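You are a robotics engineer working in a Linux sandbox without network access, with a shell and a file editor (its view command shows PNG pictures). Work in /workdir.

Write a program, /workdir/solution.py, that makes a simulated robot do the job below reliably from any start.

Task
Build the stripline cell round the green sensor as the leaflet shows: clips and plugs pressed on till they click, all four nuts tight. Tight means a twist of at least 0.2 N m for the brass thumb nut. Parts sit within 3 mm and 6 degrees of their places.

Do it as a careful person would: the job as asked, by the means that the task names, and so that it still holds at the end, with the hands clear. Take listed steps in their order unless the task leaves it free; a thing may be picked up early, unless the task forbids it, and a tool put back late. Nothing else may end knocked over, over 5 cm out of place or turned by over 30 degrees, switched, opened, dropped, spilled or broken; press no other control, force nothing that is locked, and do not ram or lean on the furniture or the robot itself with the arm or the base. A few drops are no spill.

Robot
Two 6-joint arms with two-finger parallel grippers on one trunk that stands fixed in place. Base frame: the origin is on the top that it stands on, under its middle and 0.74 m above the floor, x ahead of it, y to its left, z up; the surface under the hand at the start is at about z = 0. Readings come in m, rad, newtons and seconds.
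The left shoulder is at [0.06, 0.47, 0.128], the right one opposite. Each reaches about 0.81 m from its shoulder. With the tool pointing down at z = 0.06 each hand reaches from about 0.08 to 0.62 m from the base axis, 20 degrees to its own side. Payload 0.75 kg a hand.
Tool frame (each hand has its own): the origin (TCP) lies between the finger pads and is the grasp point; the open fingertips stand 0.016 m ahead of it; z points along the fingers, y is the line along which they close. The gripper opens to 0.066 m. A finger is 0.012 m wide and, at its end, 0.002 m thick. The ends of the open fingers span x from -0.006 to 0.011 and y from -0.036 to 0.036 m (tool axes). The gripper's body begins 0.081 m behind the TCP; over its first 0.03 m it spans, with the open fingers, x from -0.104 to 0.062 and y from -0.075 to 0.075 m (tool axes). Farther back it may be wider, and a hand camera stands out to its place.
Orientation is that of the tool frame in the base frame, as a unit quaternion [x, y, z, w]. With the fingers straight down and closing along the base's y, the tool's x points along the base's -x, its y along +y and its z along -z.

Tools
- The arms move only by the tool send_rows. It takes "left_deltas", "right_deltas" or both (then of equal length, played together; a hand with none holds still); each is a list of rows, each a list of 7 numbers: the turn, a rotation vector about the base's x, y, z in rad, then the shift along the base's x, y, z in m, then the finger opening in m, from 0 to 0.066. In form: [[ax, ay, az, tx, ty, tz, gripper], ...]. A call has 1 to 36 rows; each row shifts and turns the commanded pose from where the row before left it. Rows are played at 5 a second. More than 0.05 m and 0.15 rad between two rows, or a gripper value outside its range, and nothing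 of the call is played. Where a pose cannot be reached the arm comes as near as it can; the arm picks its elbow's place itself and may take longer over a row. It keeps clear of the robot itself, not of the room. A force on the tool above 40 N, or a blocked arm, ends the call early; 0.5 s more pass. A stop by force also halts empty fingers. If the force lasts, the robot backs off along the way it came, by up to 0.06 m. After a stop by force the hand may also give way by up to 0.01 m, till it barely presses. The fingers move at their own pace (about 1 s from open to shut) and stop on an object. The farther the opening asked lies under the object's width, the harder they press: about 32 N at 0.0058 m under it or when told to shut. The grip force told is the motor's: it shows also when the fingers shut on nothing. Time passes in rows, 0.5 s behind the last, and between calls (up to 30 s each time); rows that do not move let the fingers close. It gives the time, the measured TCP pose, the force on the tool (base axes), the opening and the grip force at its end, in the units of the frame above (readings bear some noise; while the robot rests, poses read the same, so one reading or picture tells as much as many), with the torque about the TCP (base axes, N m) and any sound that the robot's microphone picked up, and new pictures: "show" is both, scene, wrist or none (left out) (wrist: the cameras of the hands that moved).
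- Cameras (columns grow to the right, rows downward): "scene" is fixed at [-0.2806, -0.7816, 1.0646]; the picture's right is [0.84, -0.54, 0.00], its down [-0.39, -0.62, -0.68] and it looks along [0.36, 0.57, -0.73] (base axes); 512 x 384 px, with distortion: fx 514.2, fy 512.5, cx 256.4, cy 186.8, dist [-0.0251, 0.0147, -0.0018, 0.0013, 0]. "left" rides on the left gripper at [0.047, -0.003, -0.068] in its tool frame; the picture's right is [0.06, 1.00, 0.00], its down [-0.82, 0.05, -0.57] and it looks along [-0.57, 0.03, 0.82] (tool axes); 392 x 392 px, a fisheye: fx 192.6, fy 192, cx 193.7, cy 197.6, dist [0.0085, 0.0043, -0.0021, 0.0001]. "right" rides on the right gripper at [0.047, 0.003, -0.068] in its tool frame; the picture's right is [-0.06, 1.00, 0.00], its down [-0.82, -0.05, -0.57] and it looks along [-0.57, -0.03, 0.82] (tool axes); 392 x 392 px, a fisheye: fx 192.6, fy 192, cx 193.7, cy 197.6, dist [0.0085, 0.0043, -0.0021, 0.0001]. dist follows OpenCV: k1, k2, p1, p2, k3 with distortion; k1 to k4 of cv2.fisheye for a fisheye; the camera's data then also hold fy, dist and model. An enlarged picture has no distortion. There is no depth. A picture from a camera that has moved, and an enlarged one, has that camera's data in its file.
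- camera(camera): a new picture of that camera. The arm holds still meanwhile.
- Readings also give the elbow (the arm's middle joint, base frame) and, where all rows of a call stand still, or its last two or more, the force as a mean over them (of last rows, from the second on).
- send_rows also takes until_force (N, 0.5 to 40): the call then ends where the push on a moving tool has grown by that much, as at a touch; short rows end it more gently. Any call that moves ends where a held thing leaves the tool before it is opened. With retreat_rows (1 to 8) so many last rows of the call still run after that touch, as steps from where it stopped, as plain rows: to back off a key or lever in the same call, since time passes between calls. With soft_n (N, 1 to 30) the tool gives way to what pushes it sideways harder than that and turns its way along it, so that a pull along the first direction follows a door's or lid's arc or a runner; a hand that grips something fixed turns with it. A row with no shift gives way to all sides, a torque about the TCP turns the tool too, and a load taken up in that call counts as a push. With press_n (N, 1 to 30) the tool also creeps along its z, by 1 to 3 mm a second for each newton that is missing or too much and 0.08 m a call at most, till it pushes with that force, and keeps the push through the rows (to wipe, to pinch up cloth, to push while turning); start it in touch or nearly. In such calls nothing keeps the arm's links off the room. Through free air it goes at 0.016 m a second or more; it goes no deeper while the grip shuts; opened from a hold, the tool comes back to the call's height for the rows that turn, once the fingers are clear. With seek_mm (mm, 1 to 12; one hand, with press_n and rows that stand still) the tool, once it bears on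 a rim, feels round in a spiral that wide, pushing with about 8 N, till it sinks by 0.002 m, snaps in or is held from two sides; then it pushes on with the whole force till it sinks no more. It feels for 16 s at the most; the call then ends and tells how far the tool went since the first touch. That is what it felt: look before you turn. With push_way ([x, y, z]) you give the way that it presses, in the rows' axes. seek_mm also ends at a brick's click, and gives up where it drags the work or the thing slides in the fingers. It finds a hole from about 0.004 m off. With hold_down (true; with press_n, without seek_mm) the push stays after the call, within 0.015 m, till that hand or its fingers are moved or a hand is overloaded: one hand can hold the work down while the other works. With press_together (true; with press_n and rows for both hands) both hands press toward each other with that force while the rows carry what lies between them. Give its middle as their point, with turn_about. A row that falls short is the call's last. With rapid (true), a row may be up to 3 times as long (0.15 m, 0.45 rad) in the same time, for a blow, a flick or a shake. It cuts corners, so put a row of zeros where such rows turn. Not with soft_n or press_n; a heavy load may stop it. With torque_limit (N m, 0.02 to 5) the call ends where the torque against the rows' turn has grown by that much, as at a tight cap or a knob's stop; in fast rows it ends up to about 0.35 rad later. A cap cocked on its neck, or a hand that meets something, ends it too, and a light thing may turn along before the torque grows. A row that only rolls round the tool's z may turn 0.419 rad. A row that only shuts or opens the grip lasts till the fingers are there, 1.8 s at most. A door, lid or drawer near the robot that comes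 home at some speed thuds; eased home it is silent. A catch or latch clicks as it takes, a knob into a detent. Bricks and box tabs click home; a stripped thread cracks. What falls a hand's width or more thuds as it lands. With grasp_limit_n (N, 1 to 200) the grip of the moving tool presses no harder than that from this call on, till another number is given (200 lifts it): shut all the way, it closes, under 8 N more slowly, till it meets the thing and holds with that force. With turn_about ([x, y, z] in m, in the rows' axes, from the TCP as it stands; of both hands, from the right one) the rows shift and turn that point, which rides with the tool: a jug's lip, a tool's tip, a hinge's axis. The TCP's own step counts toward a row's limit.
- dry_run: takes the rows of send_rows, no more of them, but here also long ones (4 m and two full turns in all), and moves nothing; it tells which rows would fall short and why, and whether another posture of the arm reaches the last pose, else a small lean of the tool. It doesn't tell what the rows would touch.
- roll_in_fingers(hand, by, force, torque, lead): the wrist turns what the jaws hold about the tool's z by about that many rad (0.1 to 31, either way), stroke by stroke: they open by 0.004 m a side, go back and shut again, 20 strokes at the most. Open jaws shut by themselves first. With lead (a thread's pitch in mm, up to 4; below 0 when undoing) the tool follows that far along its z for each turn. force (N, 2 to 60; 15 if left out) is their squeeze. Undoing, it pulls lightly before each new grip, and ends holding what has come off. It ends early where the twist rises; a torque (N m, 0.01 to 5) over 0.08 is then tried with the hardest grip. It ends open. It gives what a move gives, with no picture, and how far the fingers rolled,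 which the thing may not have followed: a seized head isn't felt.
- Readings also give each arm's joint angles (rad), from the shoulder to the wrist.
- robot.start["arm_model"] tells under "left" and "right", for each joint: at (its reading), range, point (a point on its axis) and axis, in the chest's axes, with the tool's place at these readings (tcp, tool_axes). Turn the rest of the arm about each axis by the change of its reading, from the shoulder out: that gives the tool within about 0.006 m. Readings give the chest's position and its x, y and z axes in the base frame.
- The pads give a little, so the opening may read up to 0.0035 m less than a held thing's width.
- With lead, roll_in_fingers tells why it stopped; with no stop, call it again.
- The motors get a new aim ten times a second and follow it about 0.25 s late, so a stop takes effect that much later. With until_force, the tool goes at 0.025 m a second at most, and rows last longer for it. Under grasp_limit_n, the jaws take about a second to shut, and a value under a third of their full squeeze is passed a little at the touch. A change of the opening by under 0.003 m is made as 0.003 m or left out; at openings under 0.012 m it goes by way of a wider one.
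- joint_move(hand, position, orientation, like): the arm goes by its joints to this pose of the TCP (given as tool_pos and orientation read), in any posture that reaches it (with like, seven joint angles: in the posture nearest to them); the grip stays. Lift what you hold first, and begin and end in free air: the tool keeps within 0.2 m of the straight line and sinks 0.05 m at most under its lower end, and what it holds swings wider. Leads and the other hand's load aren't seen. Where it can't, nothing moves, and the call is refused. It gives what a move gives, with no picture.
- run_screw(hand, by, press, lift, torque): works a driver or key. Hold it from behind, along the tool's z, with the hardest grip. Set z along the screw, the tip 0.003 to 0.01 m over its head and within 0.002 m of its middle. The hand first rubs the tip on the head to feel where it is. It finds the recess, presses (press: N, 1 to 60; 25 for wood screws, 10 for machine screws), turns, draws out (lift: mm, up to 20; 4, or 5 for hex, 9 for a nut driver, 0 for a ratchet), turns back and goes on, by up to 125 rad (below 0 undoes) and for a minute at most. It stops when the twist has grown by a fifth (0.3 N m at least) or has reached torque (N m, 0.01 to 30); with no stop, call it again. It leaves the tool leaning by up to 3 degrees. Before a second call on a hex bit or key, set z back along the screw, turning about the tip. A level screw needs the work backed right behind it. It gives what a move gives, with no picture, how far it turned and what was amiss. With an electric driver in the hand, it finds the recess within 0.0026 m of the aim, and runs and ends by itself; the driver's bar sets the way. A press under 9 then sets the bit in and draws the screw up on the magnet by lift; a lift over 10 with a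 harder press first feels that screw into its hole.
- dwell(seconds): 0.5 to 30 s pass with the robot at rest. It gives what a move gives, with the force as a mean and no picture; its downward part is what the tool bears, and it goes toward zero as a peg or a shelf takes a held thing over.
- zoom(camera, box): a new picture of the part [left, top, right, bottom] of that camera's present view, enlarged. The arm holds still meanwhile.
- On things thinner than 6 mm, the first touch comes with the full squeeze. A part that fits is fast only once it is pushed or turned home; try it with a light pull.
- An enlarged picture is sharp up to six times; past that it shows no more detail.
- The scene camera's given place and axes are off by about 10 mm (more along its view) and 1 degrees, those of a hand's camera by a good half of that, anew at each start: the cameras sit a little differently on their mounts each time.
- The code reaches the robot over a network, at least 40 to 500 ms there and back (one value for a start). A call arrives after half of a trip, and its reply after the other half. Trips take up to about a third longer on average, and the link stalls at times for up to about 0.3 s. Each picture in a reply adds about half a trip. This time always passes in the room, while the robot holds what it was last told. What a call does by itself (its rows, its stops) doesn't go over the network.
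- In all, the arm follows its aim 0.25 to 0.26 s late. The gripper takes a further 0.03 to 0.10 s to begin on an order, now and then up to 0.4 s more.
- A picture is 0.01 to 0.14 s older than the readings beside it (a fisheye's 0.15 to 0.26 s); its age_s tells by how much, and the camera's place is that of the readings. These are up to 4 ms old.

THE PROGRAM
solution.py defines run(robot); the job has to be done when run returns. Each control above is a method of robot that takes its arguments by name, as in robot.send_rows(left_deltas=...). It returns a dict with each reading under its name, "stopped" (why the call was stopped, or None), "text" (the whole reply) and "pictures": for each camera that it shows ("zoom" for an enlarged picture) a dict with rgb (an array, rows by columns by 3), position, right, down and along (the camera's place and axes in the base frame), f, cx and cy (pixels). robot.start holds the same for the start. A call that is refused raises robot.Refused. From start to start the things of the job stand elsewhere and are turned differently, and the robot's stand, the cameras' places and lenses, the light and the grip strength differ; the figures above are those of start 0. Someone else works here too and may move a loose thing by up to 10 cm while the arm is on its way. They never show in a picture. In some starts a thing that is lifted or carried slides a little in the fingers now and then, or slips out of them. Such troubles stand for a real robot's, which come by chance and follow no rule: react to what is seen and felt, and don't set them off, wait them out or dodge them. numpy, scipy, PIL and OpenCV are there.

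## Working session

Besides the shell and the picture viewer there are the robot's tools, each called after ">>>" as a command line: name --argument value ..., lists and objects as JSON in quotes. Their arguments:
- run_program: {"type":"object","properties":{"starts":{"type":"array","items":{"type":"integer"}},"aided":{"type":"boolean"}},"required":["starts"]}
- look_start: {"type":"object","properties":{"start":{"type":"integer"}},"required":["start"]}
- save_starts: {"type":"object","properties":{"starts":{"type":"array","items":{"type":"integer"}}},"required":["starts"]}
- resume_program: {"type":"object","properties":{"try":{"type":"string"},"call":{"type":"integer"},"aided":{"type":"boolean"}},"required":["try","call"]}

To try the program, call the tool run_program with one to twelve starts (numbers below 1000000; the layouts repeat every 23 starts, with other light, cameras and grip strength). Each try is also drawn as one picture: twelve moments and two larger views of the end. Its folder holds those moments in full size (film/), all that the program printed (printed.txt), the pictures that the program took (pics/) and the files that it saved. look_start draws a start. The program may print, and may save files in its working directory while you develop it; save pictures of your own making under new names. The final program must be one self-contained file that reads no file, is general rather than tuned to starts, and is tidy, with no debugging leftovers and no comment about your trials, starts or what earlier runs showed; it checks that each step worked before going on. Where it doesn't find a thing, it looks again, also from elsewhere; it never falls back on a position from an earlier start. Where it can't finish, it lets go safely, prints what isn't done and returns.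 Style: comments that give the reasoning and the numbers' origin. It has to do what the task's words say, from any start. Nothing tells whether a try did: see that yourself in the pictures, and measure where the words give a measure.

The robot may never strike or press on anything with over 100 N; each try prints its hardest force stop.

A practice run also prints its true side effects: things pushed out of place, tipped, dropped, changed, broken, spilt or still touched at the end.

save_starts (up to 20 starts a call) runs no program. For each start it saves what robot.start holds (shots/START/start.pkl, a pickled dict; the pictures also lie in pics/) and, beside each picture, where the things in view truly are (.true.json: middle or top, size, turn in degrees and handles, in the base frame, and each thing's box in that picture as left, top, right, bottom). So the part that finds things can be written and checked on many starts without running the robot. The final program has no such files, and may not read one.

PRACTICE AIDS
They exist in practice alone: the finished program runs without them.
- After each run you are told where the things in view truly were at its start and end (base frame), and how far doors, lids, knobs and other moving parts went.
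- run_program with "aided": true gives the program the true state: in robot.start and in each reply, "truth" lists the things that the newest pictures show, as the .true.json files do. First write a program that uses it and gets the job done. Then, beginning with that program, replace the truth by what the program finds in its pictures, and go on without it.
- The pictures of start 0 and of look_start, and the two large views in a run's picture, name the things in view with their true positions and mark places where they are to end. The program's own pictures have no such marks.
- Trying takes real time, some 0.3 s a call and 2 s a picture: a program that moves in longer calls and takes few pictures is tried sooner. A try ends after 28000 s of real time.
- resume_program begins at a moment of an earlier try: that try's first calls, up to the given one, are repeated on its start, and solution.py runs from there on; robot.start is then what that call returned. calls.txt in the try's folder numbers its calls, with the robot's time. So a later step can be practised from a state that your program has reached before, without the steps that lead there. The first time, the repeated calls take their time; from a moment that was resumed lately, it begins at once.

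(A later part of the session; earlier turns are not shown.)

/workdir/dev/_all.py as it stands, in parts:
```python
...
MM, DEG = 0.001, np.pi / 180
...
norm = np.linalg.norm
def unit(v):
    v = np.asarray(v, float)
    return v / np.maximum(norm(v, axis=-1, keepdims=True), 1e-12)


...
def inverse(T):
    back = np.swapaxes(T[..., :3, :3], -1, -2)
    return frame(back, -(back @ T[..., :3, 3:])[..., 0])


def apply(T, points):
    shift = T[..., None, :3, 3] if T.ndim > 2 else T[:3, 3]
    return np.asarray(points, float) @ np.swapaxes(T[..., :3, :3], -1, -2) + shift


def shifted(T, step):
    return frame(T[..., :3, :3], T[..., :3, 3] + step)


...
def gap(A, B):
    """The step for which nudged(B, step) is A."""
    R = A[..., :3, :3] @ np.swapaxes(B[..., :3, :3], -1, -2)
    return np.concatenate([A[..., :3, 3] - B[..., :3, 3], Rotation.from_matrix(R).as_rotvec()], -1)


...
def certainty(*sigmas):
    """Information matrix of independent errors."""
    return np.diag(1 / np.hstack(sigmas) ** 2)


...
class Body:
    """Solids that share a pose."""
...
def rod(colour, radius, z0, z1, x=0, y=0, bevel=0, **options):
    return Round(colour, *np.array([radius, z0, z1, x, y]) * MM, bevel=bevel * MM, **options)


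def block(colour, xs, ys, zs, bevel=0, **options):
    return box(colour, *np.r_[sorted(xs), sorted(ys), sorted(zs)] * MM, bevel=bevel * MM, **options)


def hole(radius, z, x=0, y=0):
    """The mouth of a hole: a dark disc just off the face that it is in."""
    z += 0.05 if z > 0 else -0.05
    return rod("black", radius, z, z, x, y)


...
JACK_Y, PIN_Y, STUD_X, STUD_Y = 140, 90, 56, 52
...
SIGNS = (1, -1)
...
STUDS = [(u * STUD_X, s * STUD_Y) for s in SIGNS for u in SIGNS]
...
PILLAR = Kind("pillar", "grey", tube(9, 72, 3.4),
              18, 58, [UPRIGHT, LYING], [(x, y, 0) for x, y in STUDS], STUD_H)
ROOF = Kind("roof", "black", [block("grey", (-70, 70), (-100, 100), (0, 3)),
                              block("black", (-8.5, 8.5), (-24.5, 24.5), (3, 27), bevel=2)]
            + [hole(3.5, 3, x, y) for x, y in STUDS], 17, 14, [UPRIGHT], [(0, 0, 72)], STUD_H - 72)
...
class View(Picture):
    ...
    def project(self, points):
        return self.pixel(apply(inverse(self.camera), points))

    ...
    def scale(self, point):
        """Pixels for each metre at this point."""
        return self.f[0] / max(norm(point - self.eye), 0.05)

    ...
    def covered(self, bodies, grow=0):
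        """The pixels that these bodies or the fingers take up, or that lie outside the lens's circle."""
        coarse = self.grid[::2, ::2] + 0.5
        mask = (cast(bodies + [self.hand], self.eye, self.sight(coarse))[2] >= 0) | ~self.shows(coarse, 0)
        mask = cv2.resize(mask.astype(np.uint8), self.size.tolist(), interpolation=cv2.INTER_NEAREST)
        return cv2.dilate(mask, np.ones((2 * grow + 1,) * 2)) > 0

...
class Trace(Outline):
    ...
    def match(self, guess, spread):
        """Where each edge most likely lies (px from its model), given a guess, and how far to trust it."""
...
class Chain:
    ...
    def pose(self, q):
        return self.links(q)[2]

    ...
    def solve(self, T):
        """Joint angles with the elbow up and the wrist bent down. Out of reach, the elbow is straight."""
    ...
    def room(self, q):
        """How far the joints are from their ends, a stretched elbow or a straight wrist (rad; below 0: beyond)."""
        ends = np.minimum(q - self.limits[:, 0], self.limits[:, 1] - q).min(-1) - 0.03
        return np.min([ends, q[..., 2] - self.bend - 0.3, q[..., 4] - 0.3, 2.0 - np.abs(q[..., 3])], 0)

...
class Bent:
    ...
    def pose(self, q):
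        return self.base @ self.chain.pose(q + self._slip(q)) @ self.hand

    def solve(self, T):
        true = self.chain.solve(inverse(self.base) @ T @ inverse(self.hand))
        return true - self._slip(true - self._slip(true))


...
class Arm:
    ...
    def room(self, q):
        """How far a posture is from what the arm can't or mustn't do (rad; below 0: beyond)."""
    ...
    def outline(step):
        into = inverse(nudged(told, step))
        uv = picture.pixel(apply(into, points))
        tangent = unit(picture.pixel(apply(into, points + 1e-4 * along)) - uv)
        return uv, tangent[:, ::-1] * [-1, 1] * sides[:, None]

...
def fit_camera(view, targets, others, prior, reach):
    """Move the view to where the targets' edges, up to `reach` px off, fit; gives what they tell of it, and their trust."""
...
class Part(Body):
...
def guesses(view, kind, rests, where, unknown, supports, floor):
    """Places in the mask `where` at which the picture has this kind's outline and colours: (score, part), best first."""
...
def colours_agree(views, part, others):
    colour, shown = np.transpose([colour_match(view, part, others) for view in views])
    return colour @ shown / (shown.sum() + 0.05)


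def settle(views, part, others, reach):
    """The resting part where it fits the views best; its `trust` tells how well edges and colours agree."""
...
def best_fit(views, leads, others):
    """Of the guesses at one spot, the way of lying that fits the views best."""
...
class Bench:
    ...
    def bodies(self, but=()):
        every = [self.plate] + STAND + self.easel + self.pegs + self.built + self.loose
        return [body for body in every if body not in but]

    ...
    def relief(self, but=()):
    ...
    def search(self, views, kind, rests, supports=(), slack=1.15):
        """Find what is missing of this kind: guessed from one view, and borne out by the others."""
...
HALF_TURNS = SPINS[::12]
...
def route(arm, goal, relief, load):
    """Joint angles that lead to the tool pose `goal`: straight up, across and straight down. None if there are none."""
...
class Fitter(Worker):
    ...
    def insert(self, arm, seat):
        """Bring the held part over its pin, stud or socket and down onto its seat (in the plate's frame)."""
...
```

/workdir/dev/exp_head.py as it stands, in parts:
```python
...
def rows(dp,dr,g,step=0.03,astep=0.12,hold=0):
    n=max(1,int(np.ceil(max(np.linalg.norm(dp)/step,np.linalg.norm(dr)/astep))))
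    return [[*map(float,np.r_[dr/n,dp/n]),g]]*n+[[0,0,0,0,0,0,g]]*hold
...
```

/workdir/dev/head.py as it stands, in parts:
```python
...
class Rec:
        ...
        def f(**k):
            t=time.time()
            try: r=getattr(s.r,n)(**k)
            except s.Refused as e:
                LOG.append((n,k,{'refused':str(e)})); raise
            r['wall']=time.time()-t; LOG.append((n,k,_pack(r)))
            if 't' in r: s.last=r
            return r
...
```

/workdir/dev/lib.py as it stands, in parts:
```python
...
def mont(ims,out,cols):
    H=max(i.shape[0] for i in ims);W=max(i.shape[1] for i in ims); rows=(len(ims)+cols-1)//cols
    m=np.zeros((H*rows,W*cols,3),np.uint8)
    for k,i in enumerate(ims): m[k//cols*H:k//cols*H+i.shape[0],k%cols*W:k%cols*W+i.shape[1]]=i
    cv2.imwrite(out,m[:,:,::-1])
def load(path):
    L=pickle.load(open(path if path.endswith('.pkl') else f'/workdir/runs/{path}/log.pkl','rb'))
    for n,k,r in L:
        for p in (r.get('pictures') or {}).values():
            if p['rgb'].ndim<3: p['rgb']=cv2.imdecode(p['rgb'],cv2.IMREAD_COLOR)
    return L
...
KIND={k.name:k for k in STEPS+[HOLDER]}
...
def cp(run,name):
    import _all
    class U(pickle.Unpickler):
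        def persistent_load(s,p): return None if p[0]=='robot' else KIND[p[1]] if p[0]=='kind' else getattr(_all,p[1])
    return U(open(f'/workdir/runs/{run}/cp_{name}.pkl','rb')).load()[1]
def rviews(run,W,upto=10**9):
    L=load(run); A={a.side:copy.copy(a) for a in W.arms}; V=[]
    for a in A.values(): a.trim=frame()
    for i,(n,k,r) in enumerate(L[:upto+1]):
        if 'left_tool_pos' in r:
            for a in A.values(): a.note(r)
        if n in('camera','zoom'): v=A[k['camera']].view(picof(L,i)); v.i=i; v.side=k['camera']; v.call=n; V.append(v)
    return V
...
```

>>> run_program --starts '[6,13]'

```text
start 6: the program ran to its end; ended at 812 s after 492 calls; force stops 2, the hardest at 56 N; side effects: none; picture: runs/043_start6/film.png
truly, at the start (base frame, m): pillar middle [0.379, 0.249, 0.044], turned -177.0 degrees; pillar middle [0.382, 0.198, 0.044], turned -177.0 degrees; pillar middle [0.327, 0.247, 0.044], turned -177.0 degrees; pillar middle [0.33, 0.195, 0.044], turned -177.0 degrees; white insulator middle [0.398, 0.34, 0.017], turned -78.0 degrees; white insulator middle [0.52, 0.018, 0.017], turned -165.0 degrees; green sensor middle [0.426, -0.249, 0.009], turned -101.0 degrees; copper strip middle [0.457, 0.115, 0.013], turned -90.0 degrees; cell roof middle [0.502, 0.156, 0.024], turned 88.0 degrees; brass thumb nut middle [0.496, -0.156, 0.009], turned 24.0 degrees; brass thumb nut middle [0.194, -0.379, 0.009], turned -22.0 degrees; brass thumb nut middle [0.492, -0.319, 0.009], turned 71.0 degrees; brass thumb nut middle [0.183, -0.268, 0.012], turned -103.0 degrees; contact clip middle [0.153, 0.285, 0.008], turned 3.0 degrees; contact clip middle [0.3, 0.307, 0.008], turned 179.0 degrees; blue attenuator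 middle [0.119, -0.037, 0.009], turned -159.0 degrees
truly, at the end (base frame, m): pillar middle [0.229, 0.032, 0.048], turned -178.0 degrees; pillar middle [0.229, -0.072, 0.048], turned -124.0 degrees; pillar middle [0.229, -0.072, 0.12], turned -143.0 degrees; pillar middle [0.341, 0.032, 0.048], turned -148.0 degrees; white insulator middle [0.285, 0.07, 0.029], turned -77.0 degrees; white insulator middle [0.285, -0.11, 0.029], turned -125.0 degrees; green sensor middle [0.285, -0.02, 0.021], turned -91.0 degrees; copper strip middle [0.285, -0.02, 0.047], turned -90.0 degrees; cell roof middle [0.535, 0.3, 0.014], turned 150.0 degrees; brass thumb nut middle [0.496, -0.156, 0.009], turned 24.0 degrees; brass thumb nut middle [0.194, -0.379, 0.009], turned -22.0 degrees; brass thumb nut middle [0.492, -0.319, 0.009], turned 71.0 degrees; brass thumb nut middle [0.183, -0.268, 0.012], turned -103.0 degrees; contact clip middle [0.285, -0.11, 0.056], turned 122.0 degrees; contact clip middle [0.285, 0.07, 0.056], turned 118.0 degrees; blue attenuator middle [0.119, -0.037, 0.009], turned -159.0 degrees
.2  0.1  0.   0.1] 0.53
[426]     at [-0.7 -0.6 87.5] [  5.6 -15.2   4.1]
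[427]     bear 7 [  0.7   3.6 -10.9] [-0.1  4.9 76.5] [-3.9 11.4 -3.6]
[428]     at [  0.9 -10.3  45. ] [ 0.1 -1.1 23.2]
[429]     at [  1.7 -22.2  29.7] [-3.7  9.9 14.5]
[430]     at [  1.4 -30.   22.8] [-1.7  2.5 14.3]
Trouble: the pillar sticks half way
[430] TROUBLE above
[433] CP pillar2 638 859
[436]   seen pillar l [ 0.5  0.3  2.4 -1.9  0. ] 0.36 L 9.44
[436] take pillar l to [0.16 0.01] 4.89 10 10 [0.222, -0.044, 0.02]
Trouble: a finger landed on the pillar
[437] TROUBLE above
[439] CP pillar2 652 884
[443]   seen pillar r [ 0.4  0.6 -0.   1.2 -0. ] 0.36 L 10.92
[443] take pillar r to [0.16 0.01] 5.0 10 10 [0.223, -0.044, 0.02]
[444]     stopped in row 5 (right hand): the force on the tool passed its limit at 56 N (the readings are from after the stop); the commanded pose is now the measured one
Trouble: the right arm stopped: stopped in row 5 (right hand): the force on the tool passed its limit at 56 N (the readings are from after the stop); the commanded pose is now the measured one
[444] TROUBLE above
[446] CP pillar2 669 907
[450]   seen pillar l [-1.4 -5.9 -1.5  1.1 -0. ] 0.36 L 10.56
[454]   seen pillar r [ 1.3  4.9 -0.4 -0.2  0. ] 0.36 L 10.17
[454] take pillar r to [ 0.44 -0.3 ] 7.66 10 10 [0.223, -0.045, 0.019]
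[456]     stopped in row 3 (right hand): the force on the tool passed its limit at 55 N (the readings are from after the stop); the commanded pose is now the measured one
Trouble: the right arm stopped: stopped in row 3 (right hand): the force on the tool passed its limit at 55 N (the readings are from after the stop); the commanded pose is now the measured one
[456] TROUBLE above
[458] CP pillar2 706 957
[462]   seen pillar l [-0.   0.   1.8 -0.5  0. ] 0.36 L 11.51
[466]   seen pillar l [-1.4 -4.8 -1.   0.6 -0. ] 0.37 L 11.03
[470]   seen pillar l [ 1.3  4.9  2.3 -0.3  0. ] 0.35 L 13.14
[474]   seen pillar r [-0.8 -3.9 -1.5 -0.   0. ] 0.37 L 11.64
Trouble: the pillar looks different from each side
[474] TROUBLE above
[476] CP pillar2 764 1032
[480]   seen pillar l NONE
Trouble: the pillar is no longer where it was
[480] TROUBLE above
[482] CP pillar2 782 1056
[489] hunt pillar [([0.351, -0.039, 0.012], 'L', 0.63), ([0.249, 0.136, 0.009], 'L', 0.65)]
Trouble: the pillar lies where it can't be taken
[489] TROUBLE above
[490] CP pillar2 807 1087
Trouble: the pillar lies where it can't be taken
[490] TROUBLE above
Not done: pillar, roof, nut, blue plug, red plug

start 13: the program ran to its end; ended at 903 s after 602 calls; force stops 0; side effects: none; picture: runs/043_start13/film.png
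truly, at the start (base frame, m): pillar middle [0.363, 0.301, 0.044], turned -162.0 degrees; pillar middle [0.378, 0.251, 0.044], turned -162.0 degrees; pillar middle [0.313, 0.285, 0.044], turned -162.0 degrees; pillar middle [0.329, 0.236, 0.044], turned -162.0 degrees; white insulator middle [0.531, 0.127, 0.017], turned 76.0 degrees; white insulator middle [0.068, 0.224, 0.017], turned 32.0 degrees; green sensor middle [0.072, -0.327, 0.009], turned -89.0 degrees; copper strip middle [0.457, 0.115, 0.013], turned -90.0 degrees; cell roof middle [0.478, -0.075, 0.023], turned 178.0 degrees; brass thumb nut middle [0.114, -0.195, 0.009], turned 111.0 degrees; brass thumb nut middle [0.374, -0.391, 0.009], turned -143.0 degrees; brass thumb nut middle [0.299, -0.361, 0.009], turned -11.0 degrees; brass thumb nut middle [0.214, -0.399, 0.009], turned -2.0 degrees; contact clip middle [0.254, 0.31, 0.008], turned 23.0 degrees; contact clip middle [0.06, 0.061, 0.008], turned 102.0 degrees; blue attenuator middle [0.465, -0.315, 0.009], turned -89.0 degrees
truly, at the end (base frame, m): pillar middle [0.228, -0.072, 0.048], turned 117.0 degrees; pillar middle [0.229, 0.032, 0.048], turned -160.0 degrees; pillar middle [0.341, -0.073, 0.048], turned 117.0 degrees; white insulator middle [0.285, -0.111, 0.029], turned 16.0 degrees; white insulator middle [0.285, 0.07, 0.029], turned 107.0 degrees; copper strip middle [0.284, -0.02, 0.047], turned -90.0 degrees; cell roof middle [0.284, -0.02, 0.098], turned -90.0 degrees; brass thumb nut middle [0.229, -0.072, 0.101], turned 66.0 degrees; brass thumb nut middle [0.341, -0.072, 0.101], turned -143.0 degrees; brass thumb nut middle [0.229, 0.032, 0.101], turned 111.0 degrees; brass thumb nut middle [0.341, 0.032, 0.101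], turned 177.0 degrees; contact clip middle [0.285, -0.11, 0.057], turned -9.0 degrees; contact clip middle [0.285, 0.07, 0.056], turned 149.0 degrees; blue attenuator middle [0.284, 0.119, 0.04], turned 72.0 degrees; red load middle [0.285, -0.16, 0.035], turned -52.0 degrees; coaxial plug holder middle [0.35, -0.27, 0.007], turned -90.0 degrees
[-0.5 -0.1  0.4 -0.4  0.2] 0.61 U 93.78
[502] CP nut3 745 1046
[505]   seen nut r [0.7 1.5 0.6 1.9 0.2] 0.64 U 2.54
[505] take nut r direct 0.4 10 10 [0.219, -0.4, 0.011]
[512]   held [-0.3 -0.   0.6 -0.1] [0.48, 0.48, 0.49] w 24.1
[513]   plate [-0.1 -0.6  0.1] [0.67 0.67 0.3 ] trim [ 0.8 -0.7 -1.   0.3  0.4 -0. ] 0.69
[516]     at [-2.   1.3 13. ] [4.4 9.4 0.4]
[517]     bear 7 [-0.4 -0.3 -1.1] [-2.4  1.  11.9] [ 5.5  9.4 10.8]
[518]     bear 7 [ 0.  -0.1 -0. ] [-2.4  1.  11.9] [ 5.2  8.5 11.5]
[522]   held [ 0.  -0.  -0.1  0. ] [0.49, 0.49, 0.5] w 24.1
[523]   plate [ 0.  -0.1 -0.1] [0.66 0.66 0.29] trim [ 0.6 -0.6 -0.9  0.3  0.4 -0. ] 0.7
[525]     at [ 0.1 -0.2 12.8] [2.6 3.2 3.1]
[526]     bear 7 [ 0.2 -0.9 -4.3] [ 0.2 -1.2  8.5] [-0.4 -1.2  2.2]
[527]     at [ 0.8 -0.9  6.3] [ 9.2 17.6  2. ]
[532]   seen nut r [-0.3 -0.4 -0.9  1.9 -1.1] 0.6 U 92.35
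[532] CP blue0 788 1130
[535]   seen blue plug r [ 0.1  0.2 -0.2  2.2  0. ] 0.81 L 0.87
[535] take blue plug r to [0.17 0.13] 2.88 10 10 [0.471, -0.32, 0.011]
[543]   held [ 1.3  0.  -2.1 -1.4] [0.77, 0.78, 0.78] w 15.5
[553]   seen blue plug l [  -2.     9.5    1.4 -154.8  -91.7] 0.75 L 1.06
[553] take blue plug l direct 2.28 40 50 [0.158, 0.129, 0.01]
[562]   held [ 0.7  0.5 -1.5 -1.5] [0.5, 0.5, 0.55] w 15.3
[563]   plate [-0.7  0.6 -0.2] [0.72 0.72 0.72] trim [-0.8 -0.6  0.7  0.3 -0.2  0.1] 0.74
[566]     at [-0.3  0.6  8.2] [-2.   1.6  6. ]
[567]     bear 7 [-0.   0.  -1.5] [-0.3  0.5  6.8] [ 0.3 -0.1 10.5]
[568]     bear 7 [ 0.  -0.  -0.5] [-0.3  0.5  6.2] [ 0.9  0.  11.3]
[569]     heard: snap
[569]     bear 17 [ 0.3 -0.  -4.2] [0.  0.4 2.1] [-0.1  3.3 22.4]
[572] CP red0 858 1237
[576]   seen red plug r [ 0.2 -1.2  2.6 -2.5 -4. ] 0.76 L 1.87
[576] take red plug r direct 2.06 40 50 [0.572, -0.287, 0.011]
[583]   held [-0.3  0.1 -0.4 -4.2] [0.72, 0.72, 0.72] w 15.5
[584]   plate [0.6 0.4 0.4] [0.73 0.73 0.73] trim [ 0.   0.6 -0.5 -0.2  0.3  0.1] 0.77
[586]     at [-1.3 -0.2  9. ] [-7.  -3.9  6.7]
[587]     bear 7 [ 0.1 -0.4 -0.1] [-1.2 -0.5  8.9] [ 3.8 -0.8 11.9]
[588]     bear 7 [ 0.1  0.  -0.1] [-1.1 -0.4  8.9] [-1.3 -2.1 12.4]
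[592]   held [ 0.1  0.  -0.1  0.1] [0.71, 0.71, 0.71] w 15.5
[593]   plate [ 0.2 -0.6 -0. ] [0.72 0.72 0.72] trim [-0.1  0.5 -0.5 -0.1  0.2  0.1] 0.73
[596]     at [ 0.5 -0.5  6.7] [ 0.  -1.4  6.4]
[597]     bear 7 [ 0.2 -0.1 -2.1] [ 0.7 -0.6  4.6] [-0.7 -3.3 11.1]
[598]     heard: snap
[598]     bear 17 [-0.1  0.2 -4.4] [ 0.8 -0.6  0.1] [-1.5 -3.7 23.7]
The cell is built.
```

```bash
cd /workdir && python dev/brief.py $(ls runs | tail -2) | grep -v '^$'
```

```text
== 043_start13
   [43] missing [] weak [('pillar', 0.48), ('pillar', 0.43)]
43 sensor0 80s/112: s.75 take(r to [ 0.16 -0.02]1.7 30/30) h s.75 take(r 0.5 1/0) h 6bbbbbbbbbbbb h 6bbbbb s.72
102 insulator0 202s/228: seenNONE
!! Trouble: the insulator is no longer where it was
108 insulator0 214s/237: s.77 take(l 0.6 10/10) h P[-0.8, -0.4, 0.1]0.74/[0.49] 40 4 0 s.65
129 insulator1 239s/265:
   [135] hunt insulator [([0.552, 0.031, 0.019], 'U', 0.58)]
 s.75 take(l 1.7 30/30) h 47b 4 2 2 s.61
159 strip0 277s/309: s.77 take(l 0.3 2/0) h P[-1.0, 1.0, 0.0]0.78/[0.0] 13b 2 2 s.78
177 clip0 304s/347: s.66 take(l 0.7 10/10) h P[-0.0, -0.7, 0.1]0.77/[0.47] 11bb h P[-0.1, 0.3, 0.0]0.78/[0.48] 11bb h P[-0.2, 0.0, -0.0]0.78/[0.49] 4 2 <snap> B17
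214 clip1 350s/424: s.68 take(l to [ 0.19 -0.04]4.0 10/10) h s.75 take(r 2.3 40/50) h P[0.6, 0.1, -0.0]0.78/[0.29] 11bb h P[-0.0, -0.2, -0.0]0.8/[0.0] 11bb h P[-0.1, 0.2, 0.0]0.79/[0.47] 6 2 <snap> B17 <pop>
272 pillar0 445s/543: s.60 take(l 0.3 0/0) h 88(3,-1)bb h 86b 10 -1 s.52
303 pillar1 483s/604: s.66 take(l 0.4 10/10) h 86b 11 0 s.67
327 pillar2 512s/648: s.66 take(l 0.7 20/20) h 85b 14 2 1 s.56
352 pillar3 545s/698: s.65 take(l 1.2 30/30) H[4.9, 0.0, -4.2, 2.3]0.37 90bb H[-4.9, 0.4, 4.4, -3.0]0.63 81 4 2 2 s.55
385 roof0 586s/771: s.77 take(r 0.2 11/10)
!! Trouble: no free way for the right arm
396 roof0 606s/785:
!! Trouble: no free way for the right arm
398 roof0 608s/787:
!! Trouble: no free way for the right arm
400 roof0 610s/790:
!! Trouble: no free way for the right arm
401 roof0 612s/791:
!! Trouble: no free way for the right arm
402 roof0 613s/793:
!! Trouble: no free way for the right arm
403 roof0 614s/794:
!! Trouble: no free way for the right arm
404 roof0 615s/795: h 16bb 16b 4 4bbbbb s.76
428 nut0 652s/887: s.64 take(r 0.1 0/0) h 10b s.67
448 nut1 677s/928: s.65 take(r 0.1 0/0) h 13bb h 10 6 s.61
476 nut2 711s/986: s.60 take(r 0.1 0/0) h 12bb h 8 s.61
502 nut3 745s/1046: s.64 take(r 0.4 10/10) h 13bb h 13b 6 s.60
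532 blue0 788s/1130: s.81 take(r to [0.17 0.13]2.9 10/10) h s.75[-2.0, 9.5, 1.4] take(l 2.3 40/50) h 8bb <snap> B17
572 red0 858s/1237: s.76 take(r 2.1 40/50) H[-0.3, 0.1, -0.4, -4.2]0.72 9bb h 7b <snap> B17
!! The cell is built.
== 043_start6
   [43] missing [('strip', 1)] weak [('pillar', 0.48)]
43 sensor0 82s/113: s.73 take(r 0.3 1/0) h 5bbbbb s.75
67 insulator0 148s/167: s.76 take(l 0.3 0/0) h 41 8 1 s.60
89 insulator1 178s/200: s.76 take(r 1.2 30/30) h 48bb h 48bb h 48(1,3)bb h 48(1,3)bb h 48bb h 48bb h 48b 6 2 2 s.65 s.78 take(l to [0.54 0.3 ]0.4 13/10) h
187 strip0 306s/363:
   [193] hunt strip [([0.46, 0.115, 0.014], 'U', 0.8)]
 s.78 take(l 0.3 2/0) h P[0.5, -0.4, -0.0]0.8/[0.0] 8 2 2 s.77
210 clip0 341s/406: s.57 take(l 0.3 0/0) h 10bb h 7b <snap> B17
239 clip1 379s/463: seenNONE
!! Trouble: the clip is no longer where it was
244 clip1 386s/471:
   [250] hunt clip [([0.167, 0.38, 0.008], 'U', 0.69)]
 s.76 take(l 1.3 30/30) h 10bb h 10b 2 B17 B29 s.74 s.66 <snap> B17
294 pillar0 461s/572: s.67 take(l 0.3 0/0) h 88bb h 84 8 1 s.63
325 pillar1 501s/628: s.68 take(l 0.4 0/0) h 87b 10 1 s.65
347 pillar2 529s/669: s.70 take(l 0.7 10/10) h 88bb H[1.2, 0.1, 0.1, 1.1]0.43 88b 9 1 s.39[-9.0, -10.1, 6.7] s.73 take(l 0.6 10/10) h 88bb h 88bb h 89bb h 88b 45(1,-10) 30(2,-22) 23(1,-30)
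!! Trouble: the pillar sticks half way
433 pillar2 638s/859: s.36 take(l to [0.16 0.01]4.9 10/10)
!! Trouble: a finger landed on the pillar
439 pillar2 652s/884: s.36 take(r to [0.16 0.01]5.0 10/10)
   [444] stopped in row 5 (right hand): the force on the tool passed its limit at 56 N (the readings are from after the stop); the commanded pose is now the measured one
!! Trouble: the right arm stopped: stopped in row 5 (right hand): the force on the tool passed its limit at 56 N (the readings are from after the stop); the commanded pose is now the measured one
446 pillar2 669s/907: s.36[-1.4, -5.9, -1.5] s.36 take(r to [ 0.44 -0.3 ]7.7 10/10)
   [456] stopped in row 3 (right hand): the force on the tool passed its limit at 55 N (the readings are from after the stop); the commanded pose is now the measured one
!! Trouble: the right arm stopped: stopped in row 3 (right hand): the force on the tool passed its limit at 55 N (the readings are from after the stop); the commanded pose is now the measured one
458 pillar2 706s/957: s.36 s.37 s.35 s.37
!! Trouble: the pillar looks different from each side
476 pillar2 764s/1032: seenNONE
!! Trouble: the pillar is no longer where it was
482 pillar2 782s/1056:
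   [489] hunt pillar [([0.351, -0.039, 0.012], 'L', 0.63), ([0.249, 0.136, 0.009], 'L', 0.65)]
!! Trouble: the pillar lies where it can't be taken
490 pillar2 807s/1087:
!! Trouble: the pillar lies where it can't be taken
!! Not done: pillar, roof, nut, blue plug, red plug
```

```bash
cd /workdir && grep -n "seen pillar l \[ *-9" runs/043_start6/printed.txt; sed -n '/CP insulator1/,/seen roof/p' runs/043_start6/printed.txt | grep -v bear | cut -c1-120; sed -n '/take clip r direct/,/CP pillar0/p' runs/043_start13/printed.txt | tail -12 | cut -c1-120;  python - <<'EOF'
import sys; sys.path.insert(0,'/workdir/dev')
from lib import *
L=load('043_start13')
for i in range(262,273):
    n,k,r=L[i]; rows=np.array(k.get('right_deltas',[[0]*7])); print(i,n,len(rows),(rows[:,3:6].sum(0)/MM).round(1),rows[-1,6],(np.array(r.get('right_tool_pos',[0]))/MM).round(1),r.get('right_wrist_force'),r.get('right_gripper_width'),[x for x in r['text'].split('\n') if 'heard' in x])
EOF
```

```text
153:[379]   seen pillar l [ -9.  -10.1   6.7 -90.2   0.8] 0.39 L 9.37
[89] CP insulator1 178 200
[93]   seen insulator r [-0.3  0.1  0.6  0.2  0.2] 0.76 U 2.41
[93] take insulator r direct 1.22 30 30 [0.522, 0.016, 0.019]
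[102]   held [-0.1  0.5  0.5 -0.3] [0.52, 0.39, 0.66] w 18.4
[103]   plate [-0.8  0.4  0. ] [0.75 0.75 0.75] trim [ 0.2 -2.6  1.9  0.2 -0.  -0. ] 0.69
[105]     at [ 0.2  2.  48.4] [-1.2 -3.6 15. ]
[111]   held [-0.3 -0.8 -0.4  0.1] [0.49, 0.42, 0.69] w 18.4
[112]   plate [ 0.5 -0.1 -0.1] [0.75 0.75 0.75] trim [ 0.4 -2.1  1.4  0.2 -0.  -0.1] 0.68
[115]     at [ 0.2  2.5 48.3] [-2.  -1.5 12.1]
[121]   held [0.4 0.7 0.1 0.2] [0.62, 0.33, 0.68] w 18.2
[122]   plate [-0.2  0.  -0. ] [0.75 0.74 0.74] trim [ 0.1 -2.1  1.6  0.2 -0.1 -0.1] 0.7
[124]     at [ 0.9  3.1 48.2] [-0.6 -1.3 11.9]
[130]   held [ 0.1  0.  -0.1  0.1] [0.6, 0.31, 0.67] w 18.2
[131]   plate [-0.2  0.1  0. ] [0.75 0.75 0.75] trim [ 0.3 -1.9  1.3  0.2 -0.  -0.1] 0.64
[135]     at [ 1.3  3.4 48. ] [-0.4  0.6 11.2]
[141]   held [ 0.1  0.  -0.1  0.2] [0.59, 0.32, 0.67] w 18.2
[142]   plate [ 0.2 -0.5 -0. ] [0.75 0.75 0.75] trim [ 0.2 -2.6  1.5  0.2 -0.  -0.1] 0.68
[144]     at [ 1.1  2.4 48. ] [-1.5 -1.1 11.4]
[150]   held [ 0.  -0.  -0.   0.2] [0.57, 0.23, 0.63] w 18.2
[151]   plate [-0.1  0.3  0. ] [0.77 0.77 0.77] trim [ 0.2 -2.3  1.4  0.2 -0.  -0.1] 0.69
[154]     at [-0.3  2.2 48. ] [-1.1 -2.3 11.8]
[160]   held [0.1 0.1 0.  0.1] [0.57, 0.31, 0.68] w 18.2
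[161]   plate [-0.2  0.   0. ] [0.75 0.75 0.75] trim [ 0.3 -2.3  1.6  0.2 -0.  -0.1] 0.68
[163]     at [ 1.6  0.8 47.5] [-0.6 -4.8 13.8]
[165]     at [ 0.4 -1.3  6.2] [ 1.2 -1.2  4.8]
[166]     at [ 0.7 -1.   1.7] [-2.3 -8.4 16.7]
[167]     at [ 0.7 -1.2  1.6] [ -7.7 -12.4   8.2]
[172]   seen insulator r [ 0.3 -2.   2.7  0.2  0.2] 0.65 U 14.62
[175]   seen roof l [ 0.3 -0.3  0.4  0.1  0.1] 0.78 U 2.02
[255]   plate [-0.  -0.2 -0. ] [0.8 0.8 0.8] trim [ 0.7  0.2 -0.3 -0.1  0.5  0. ] 0.0
[258]     at [-0.5  0.5 10.7] [-6.9 -7.7  7.7]
[259]     bear 7 [0.1 0.2 0. ] [-0.3  0.7 10.7] [-0.3 -2.2 12.9]
[260]     bear 7 [-0. -0. -0.] [-0.4  0.7 10.7] [ 3.6 -0.1 13.7]
[264]   held [ 0.  -0.1 -0.1  0.1] [0.67, 0.67, 0.68] w 15.0
[265]   plate [-0.1  0.2  0. ] [0.79 0.79 0.79] trim [-0.   0.4 -0.2 -0.1  0.5  0. ] 0.47
[267]     at [ 0.4 -0.9  5.7] [-1.1 -1.6  2.5]
[268]     at [ 0.5 -0.8  2.2] [-0.6 -1.6  5.8]
[269]     heard: snap
[269]     bear 17 [ 0.2  0.3 -0.4] [ 0.9 -0.4  1.8] [-0.1 -4.4 24.1]
[270]     heard: pop
[272] CP pillar0 445 543
262 send_rows 4 [ 3.  -2.1  9.3] 0.0 [ 294.3 -116.3  100.7] [-6.0, -5.4, 0.0] 0.015 []
263 camera 1 [0. 0. 0.] 0 [0.] None None []
264 zoom 1 [0. 0. 0.] 0 [0.] None None []
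265 zoom 1 [0. 0. 0.] 0 [0.] None None []
266 send_rows 4 [ -1.9  -2.4 -28.2] 0.0 [ 294.5 -117.6   75. ] [1.2, 2.1, 1.3] 0.015 []
267 send_rows 3 [-2.9  2.  -7.9] 0.0 [ 295.2 -117.4   67.5] [-1.1, -1.6, 2.5] 0.015 []
268 send_rows 3 [ 1.6 -0.3 -6.8] 0.0 [ 295.4 -117.4   63.9] [-0.6, -1.6, 5.8] 0.015 []
269 send_rows 6 [  3.1  -5.3 -18.2] 0.0 [ 295.6 -117.1   63.5] [-0.1, -4.4, 24.1] 0.015 ['heard: snap']
270 send_rows 2 [-0.1  5.9 26.5] 0.0 [ 295.4 -117.2   64.3] [0.3, 0.4, -0.2] 0.015 ['heard: pop']
271 send_rows 1 [0. 0. 0.] 0.026000000000000002 [ 295.8 -117.    64.1] [2.8, 1.6, -0.9] 0.026 []
272 send_rows 3 [ 0.2  0.1 47. ] 0.026000000000000002 [ 294.5 -118.1  105. ] [-0.6, -0.2, -4.7] 0.026 []
```

```bash
cd /workdir && cat > dev/t43.py <<'EOF'
import sys; sys.path.insert(0,'dev')
from lib import *
import _all
W=cp('043_start13','roof0'); arm=W.arms[1]
print(arm.pose.round(3),arm.held.pose.round(3),W.plate.pose.round(3),W.bench.easel[0].pose.round(3),sep='\n'); print(arm.q,arm.room(arm.q))
rel=W.bench.relief(); load_=apply(arm.held.pose,arm.held.kind.points)
for h in HALF_TURNS:
    g=shifted(W.plate.pose@ROOF.seats[0]@h,Z*0.046+0.16*X)@inverse(arm.held.pose)
    q=arm.solve(g); print(q,arm.room(q),route(arm,g,rel,load_) is not None)
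L=load('043_start13')
for i in range(392,407): print(i,L[i][0],L[i][2].get('right_tool_pos'),L[i][2].get('right_joint angles'))
EOF
python dev/t43.py
cat > dev/t44.py <<'EOF'
import sys; sys.path.insert(0,'dev')
from lib import *
import _all
def plate(pin,stud,jack):
    P=[block("grey", (-75, 75), (-165, 165), (-8, 0), foot=False)]+[rod("grey", 3, 0, stud, x, y, bevel=1.5) for x, y in STUDS]
    for s, colour in zip(SIGNS, ("blue", "red")):
        P += [rod(colour, 16, 0.7, 0.7, 0, s * JACK_Y), rod("grey", 9, 0, jack, 0, s * JACK_Y, foot=False), hole(4, jack, 0, s * JACK_Y), rod("brass", 3, 0, pin, 0, s * PIN_Y, bevel=1.2), block("grey", (-22.3, 22.3), (s * 29.5, s * 32.3), (0, 5), foot=False)]
        P += [block("grey", (u * 19.5, u * 22.3), (s * 12, s * 29.5), (0, 5), foot=False) for u in SIGNS]
    return P
ims=[]
for run,calls in (('043_start6',(82,103,131)),('042_start0',(80,103)),('042_start5',(82,103))):
    W=cp(run,'insulator1'); V={v.i:v for v in rviews(run,W,140)}
    for c in calls:
        c=next(i for i in (c,c+1,c-1,c+2,c-2,c-3) if i in V and V[i].call=='zoom' and i-1 in V and V[i-1].call=='zoom'); v0=V[c]; out=[]
        for pin in (44,45,45.5,46,46.5,47):
            v=copy.copy(v0); B=Body(plate(pin,88,12.5),W.plate.pose)
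            _,t=fit_camera(v,[B],[],certainty([1.5*MM]*3,[0.004]*3),12); out.append((round(t,2),round(gap(v.camera,v0.camera)[2]/MM,1)))
            if pin==46: ims.append(outline(v,[B],v.rgb.copy(),1))
        print(run,c,[f'{a}/{b}' for a,b in out])
mont(ims,'tmp/m.png',4)
EOF
python dev/t44.py
```

```text
[[-0.982  0.022  0.186  0.485]
 [ 0.044  0.993  0.113 -0.077]
 [-0.182  0.119 -0.976  0.216]
 [ 0.     0.     0.     1.   ]]
[[ 0.    -0.986 -0.167  0.004]
 [-1.     0.    -0.     0.   ]
 [ 0.     0.167 -0.986  0.023]
 [ 0.     0.     0.     1.   ]]
[[ 1.     0.004  0.     0.293]
 [-0.004  1.     0.    -0.022]
 [ 0.     0.     1.     0.012]
 [ 0.     0.     0.     1.   ]]
[[ 1.     0.007  0.     0.617]
 [-0.007  1.     0.    -0.031]
 [ 0.     0.     1.     0.   ]
 [ 0.     0.     0.     1.   ]]
[ 0.7682  0.8831  0.215  -0.0352  1.8468  0.7698] -0.2810549190822186
[ 0.8187  1.0048  0.1985  0.1334  1.8337 -0.7259] -0.29756007934608286 True
[ 0.8924  1.0314  0.1985 -0.1091  2.0593  2.4045] -0.29751194574580436 True
392 send_rows [0.4801, -0.0803, 0.0318] [0.768, 0.77, 0.0, 1.049, -0.061, 1.171, 0.822]
393 send_rows [0.48, -0.08, 0.032] [0.768, 0.77, 0.0, 1.047, -0.061, 1.171, 0.822]
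394 send_rows [0.4796, -0.0792, 0.064] [0.768, 0.747, 0.0, 0.981, -0.054, 1.267, 0.813]
395 send_rows [0.4799, -0.0788, 0.0663] [0.768, 0.745, 0.0, 0.972, -0.054, 1.274, 0.812]
396 send_rows [0.4804, -0.0773, 0.107] [0.768, 0.737, 0.0, 0.855, -0.051, 1.403, 0.803]
397 send_rows [0.4819, -0.076, 0.1081] [0.768, 0.735, 0.0, 0.853, -0.051, 1.393, 0.803]
398 send_rows [0.4824, -0.0756, 0.1528] [0.768, 0.738, 0.0, 0.7, -0.051, 1.531, 0.798]
399 send_rows [0.4822, -0.0754, 0.1538] [0.768, 0.738, 0.0, 0.696, -0.049, 1.534, 0.794]
400 send_rows [0.4821, -0.0753, 0.1979] [0.768, 0.824, 0.0, 0.386, -0.049, 1.749, 0.777]
401 send_rows [0.4817, -0.0749, 0.202] [0.768, 0.836, 0.0, 0.347, -0.045, 1.77, 0.775]
402 send_rows [0.4808, -0.0753, 0.2085] [0.768, 0.866, 0.0, 0.267, -0.044, 1.817, 0.773]
403 send_rows [0.4788, -0.0755, 0.2131] [0.768, 0.876, 0.0, 0.23, -0.038, 1.841, 0.77]
404 send_rows [0.4788, -0.0748, 0.2132] [0.768, 0.883, 0.0, 0.215, -0.035, 1.847, 0.77]
405 send_rows [0.4415, -0.025, 0.1493] [0.82, 0.955, 0.0, 0.298, 0.127, 1.78, -0.745]
406 camera None None
043_start6 80 ['0.75/-0.9', '0.75/-0.9', '0.75/-0.9', '0.75/-0.9', '0.74/-0.9', '0.74/-0.9']
043_start6 103 ['0.53/3.3', '0.59/3.1', '0.59/3.6', '0.57/1.9', '0.57/2.5', '0.56/2.5']
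043_start6 131 ['0.66/2.3', '0.67/3.4', '0.67/3.9', '0.67/4.5', '0.67/5.0', '0.66/5.5']
042_start0 80 ['0.69/2.7', '0.69/2.7', '0.69/2.6', '0.69/2.7', '0.68/2.7', '0.68/2.6']
042_start0 103 ['0.4/-1.2', '0.39/-1.2', '0.39/-1.2', '0.38/-1.2', '0.38/-1.3', '0.38/-1.3']
042_start5 82 ['0.75/-1.0', '0.75/-1.0', '0.75/-1.0', '0.74/-1.0', '0.74/-1.0', '0.73/-1.0']
042_start5 103 ['0.29/0.0', '0.29/0.1', '0.29/0.1', '0.3/0.2', '0.3/0.2', '0.3/0.1']
```

View /workdir/tmp/m.png

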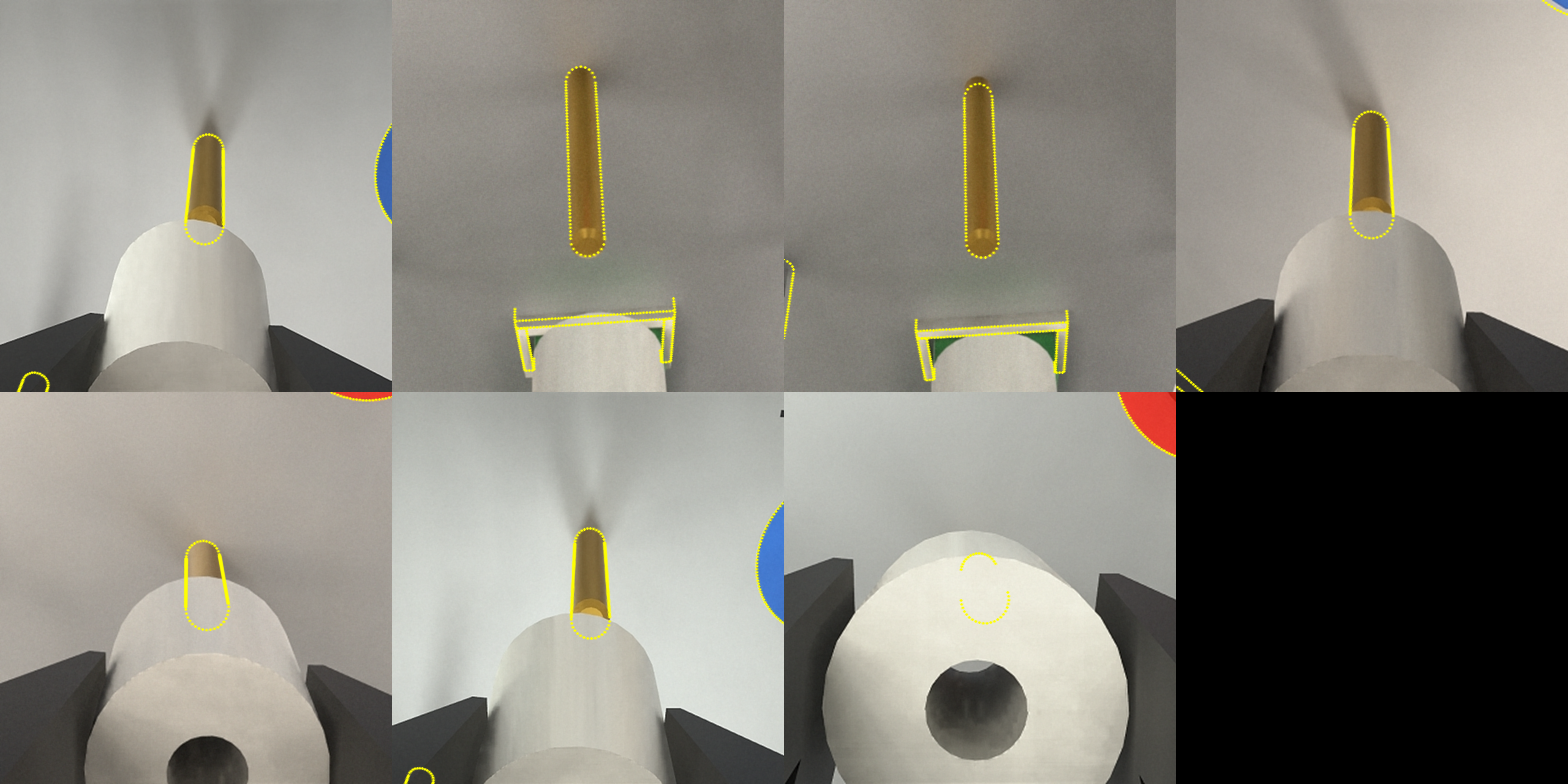

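```bash
cd /workdir && cat > dev/t45.py <<'EOF'
import sys; sys.path.insert(0,'dev')
from lib import *
W=cp('043_start6','pillar2'); V={v.i:v for v in rviews('043_start6',W,490)}
W.bench.loose=[p for p in W.bench.loose if p.kind is not PILLAR]
ims=[]
seat=min(PILLAR.seats,key=lambda s:norm((W.plate.pose@s)[:2,3]-[0.229,-0.072])); p=Part(PILLAR,W.plate.pose@seat); others=W.bench.bodies()
v=V[379]; s=settle([v],p,others,4*MM); print(gap(s.pose,p.pose)/MM,s.trust,colours_agree([v],s,others))
ims+=[V[378].rgb,v.rgb,outline(v,[s],v.rgb.copy(),1)]
near = norm(v.grid - v.project(p.middle), axis=-1) < (0.4 * p.radius + 6 * MM) * v.scale(p.middle)
leads = guesses(v, PILLAR, PILLAR.rests, near, v.covered([]), [], p.bottom); b=best_fit([v],leads,others); print(b.trust,colours_agree([v],b,others)); ims.append(outline(v,[b],v.rgb.copy(),1))
for c in (483,485,487,489):
    if c in V: ims.append(V[c].rgb)
mont(ims,'tmp/m.png',4)
EOF
python dev/t45.py
```

```text
[-0.1554  0.204   0.8621 -2.2698 -0.6245 10.3247] 0.5923267055959186 0.9069466719609764
0.3912317975986559 0.9246656485141751
```

View /workdir/tmp/m.png

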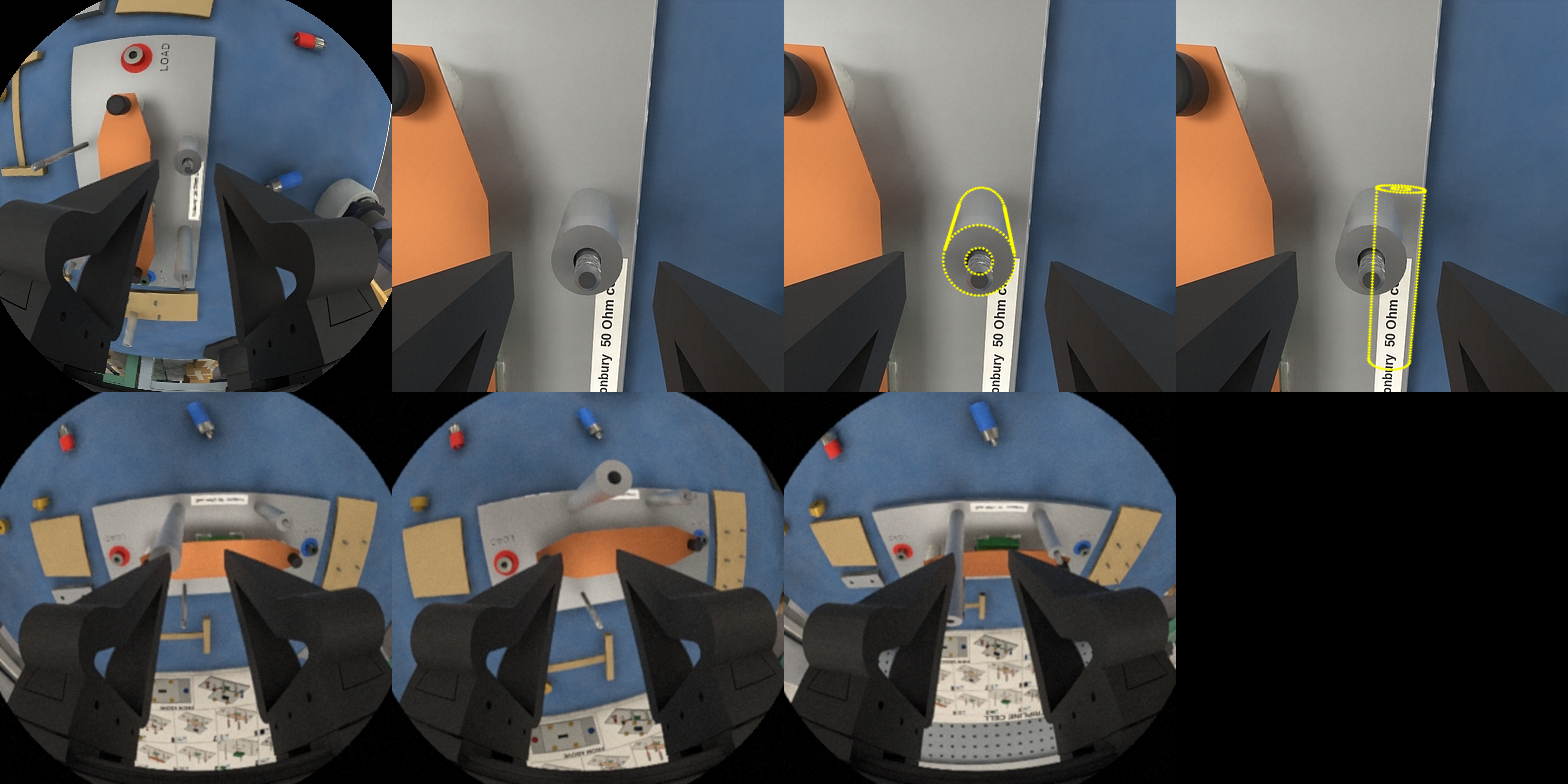

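```bash
cd /workdir && cat > dev/t46.py <<'EOF'
import sys,re; sys.path.insert(0,'dev')
from lib import *
np.set_printoptions(precision=1)
rows=[]
for run in sys.argv[1:]:
    L=pickle.load(open(f'runs/{run}/log.pkl','rb')); kind=None; last=None
    def flush():
        if last and kind in('insulator','pillar','clip','nut'):
            n,v,trim=last; r=L[n][2]; s='left' if side=='l' else 'right'
            R=Rotation.from_quat(r[s+'_orientation']).as_matrix()
            ray=R@unit([-0.047,0,0.068+0.011+KIND[kind].hold+0.03]); h=unit(R@[-1,0,0]*[1,1,0]); p=np.cross(Z,h)
            rows.append((kind,side,np.arctan2(ray@h,-ray[2])/DEG,v@h,v@p,v[2],trim@h,trim@p,trim[2]))
    for l in open(f'runs/{run}/printed.txt'):
        m=re.match(r'\[(\d+)\]\s+(\w+)(.*)',l)
        if not m: last=None; continue
        n,w,r=m.groups(); f=[float(x) for x in re.findall(r'-?\d+\.?\d*',r)]
        if w=='take': flush(); last=None; kind=r.split()[0]; side=re.search(' ([lr]) ',r)[1]
        if w=='plate': trim=np.array(f[6:9])
        if w=='at' and f[2]<12: last=int(n),np.array(f[:3]),trim
    flush()
for r in sorted(rows,key=lambda r:(r[0],r[2])): print(r[0][:4],r[1],np.array(r[2:]))
a=np.array([r[2:] for r in rows]); print(np.median(a,0),1.48*np.median(abs(a-np.median(a,0)),0)); 
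a=a[abs(a[:,1])<4]; print(np.corrcoef(a[:,[1,2,3,4,5,6]].T).round(2)[:3])
EOF
python dev/t46.py 042_start0 042_start5 043_start6 043_start13
```

```text
clip r [-27.5   0.8  -0.4   2.2  -0.2   0.3  -0.2]
clip l [-9.3  0.6 -0.3  1.6 -0.1 -0.3  0.7]
clip l [20.6 -0.  -0.1  2.2 -0.4 -0.2  0. ]
clip r [21.7 -0.6 -0.6  2.3 -0.8 -0.5 -0.4]
clip l [22.  -0.3 -0.1  2.1 -1.3 -0.4  0.3]
clip l [30.5 -0.5  0.4  1.9 -1.5 -0.2  0.1]
clip l [33.1 -0.9  0.2  3.4 -2.  -0.4  0.9]
insu l [ 1.3  0.2 -0.5  1.8 -1.6 -0.2  0.1]
insu l [ 9.4  0.1  0.4  0.4 -0.5 -0.8 -0.7]
insu l [10.1 -0.8  0.4  1.3 -0.6 -0.7  0.1]
insu l [15.3 -0.1 -0.1  0.8 -0.2 -0.4 -0.5]
insu l [18.4 -0.  -0.4  0.8 -0.  -0.4 -0.6]
insu l [19.2  0.   0.3  2.  -0.8 -0.3  0.1]
insu l [46.2 -0.9  0.4  1.7 -0.7  0.1  0.7]
insu r [49.8 -1.1 -0.8  1.6 -2.2 -0.6  1.6]
nut r [12.3 -0.2  1.2  6.3 -0.2  0.8 -0.9]
nut r [20.1 -0.5 -0.6 10.   0.   0.4 -0.9]
nut r [20.2 -0.1 -0.6  6.5  0.1  0.1 -1.1]
nut r [22.6 -0.6  0.2  7.6  0.2  0.1 -0.5]
pill l [-3.4 -0.3 -1.1  2.4 -1.2 -0.9 -0.9]
pill l [ 6.3 -0.2 -0.9  0.8 -0.9 -0.8  0.1]
pill l [10.3  0.5 -0.7  1.4 -1.1 -0.3  0.2]
pill l [10.5  0.1 -1.   0.6 -0.4 -0.7 -0.1]
pill l [14.7 -0.5 -0.5  0.7 -0.7 -0.5 -0.1]
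pill l [15.3 -1.1 -1.1 -0.3 -1.1 -0.   0.2]
pill l [15.6  0.3 -0.   0.7 -0.8 -0.3 -0. ]
pill l [15.8  0.1  0.3  0.3 -1.3 -1.4 -1.7]
pill l [16.8  0.6 -0.2 -0.9 -1.4 -0.7  0.3]
pill l [22.9 -0.8  1.   5.  -1.7 -0.3  0.5]
pill l [26.   2.  -0.7  0.3 -0.2 -0.5 -0.1]
pill l [33.   0.4 -0.8  1.1 -0.8 -0.3 -0.5]
pill l [36.2  0.4 -1.1  1.1 -0.3 -0.7  0.3]
pill l [37.5  7.9  0.6 -0.5 -0.1 -0.2 -0. ]
pill l [45.4  0.4 -0.1  1.9  0.2 -0.3  1.3]
[18.8 -0.1 -0.2  1.6 -0.7 -0.3  0. ] [11.4  0.7  0.7  1.2  0.8  0.2  0.5]
[[ 1.  -0.2 -0.3  0.4 -0.1 -0.1]
 [-0.2  1.   0.3 -0.1  0.2 -0.1]
 [-0.3  0.3  1.   0.3  0.6 -0.3]]
```

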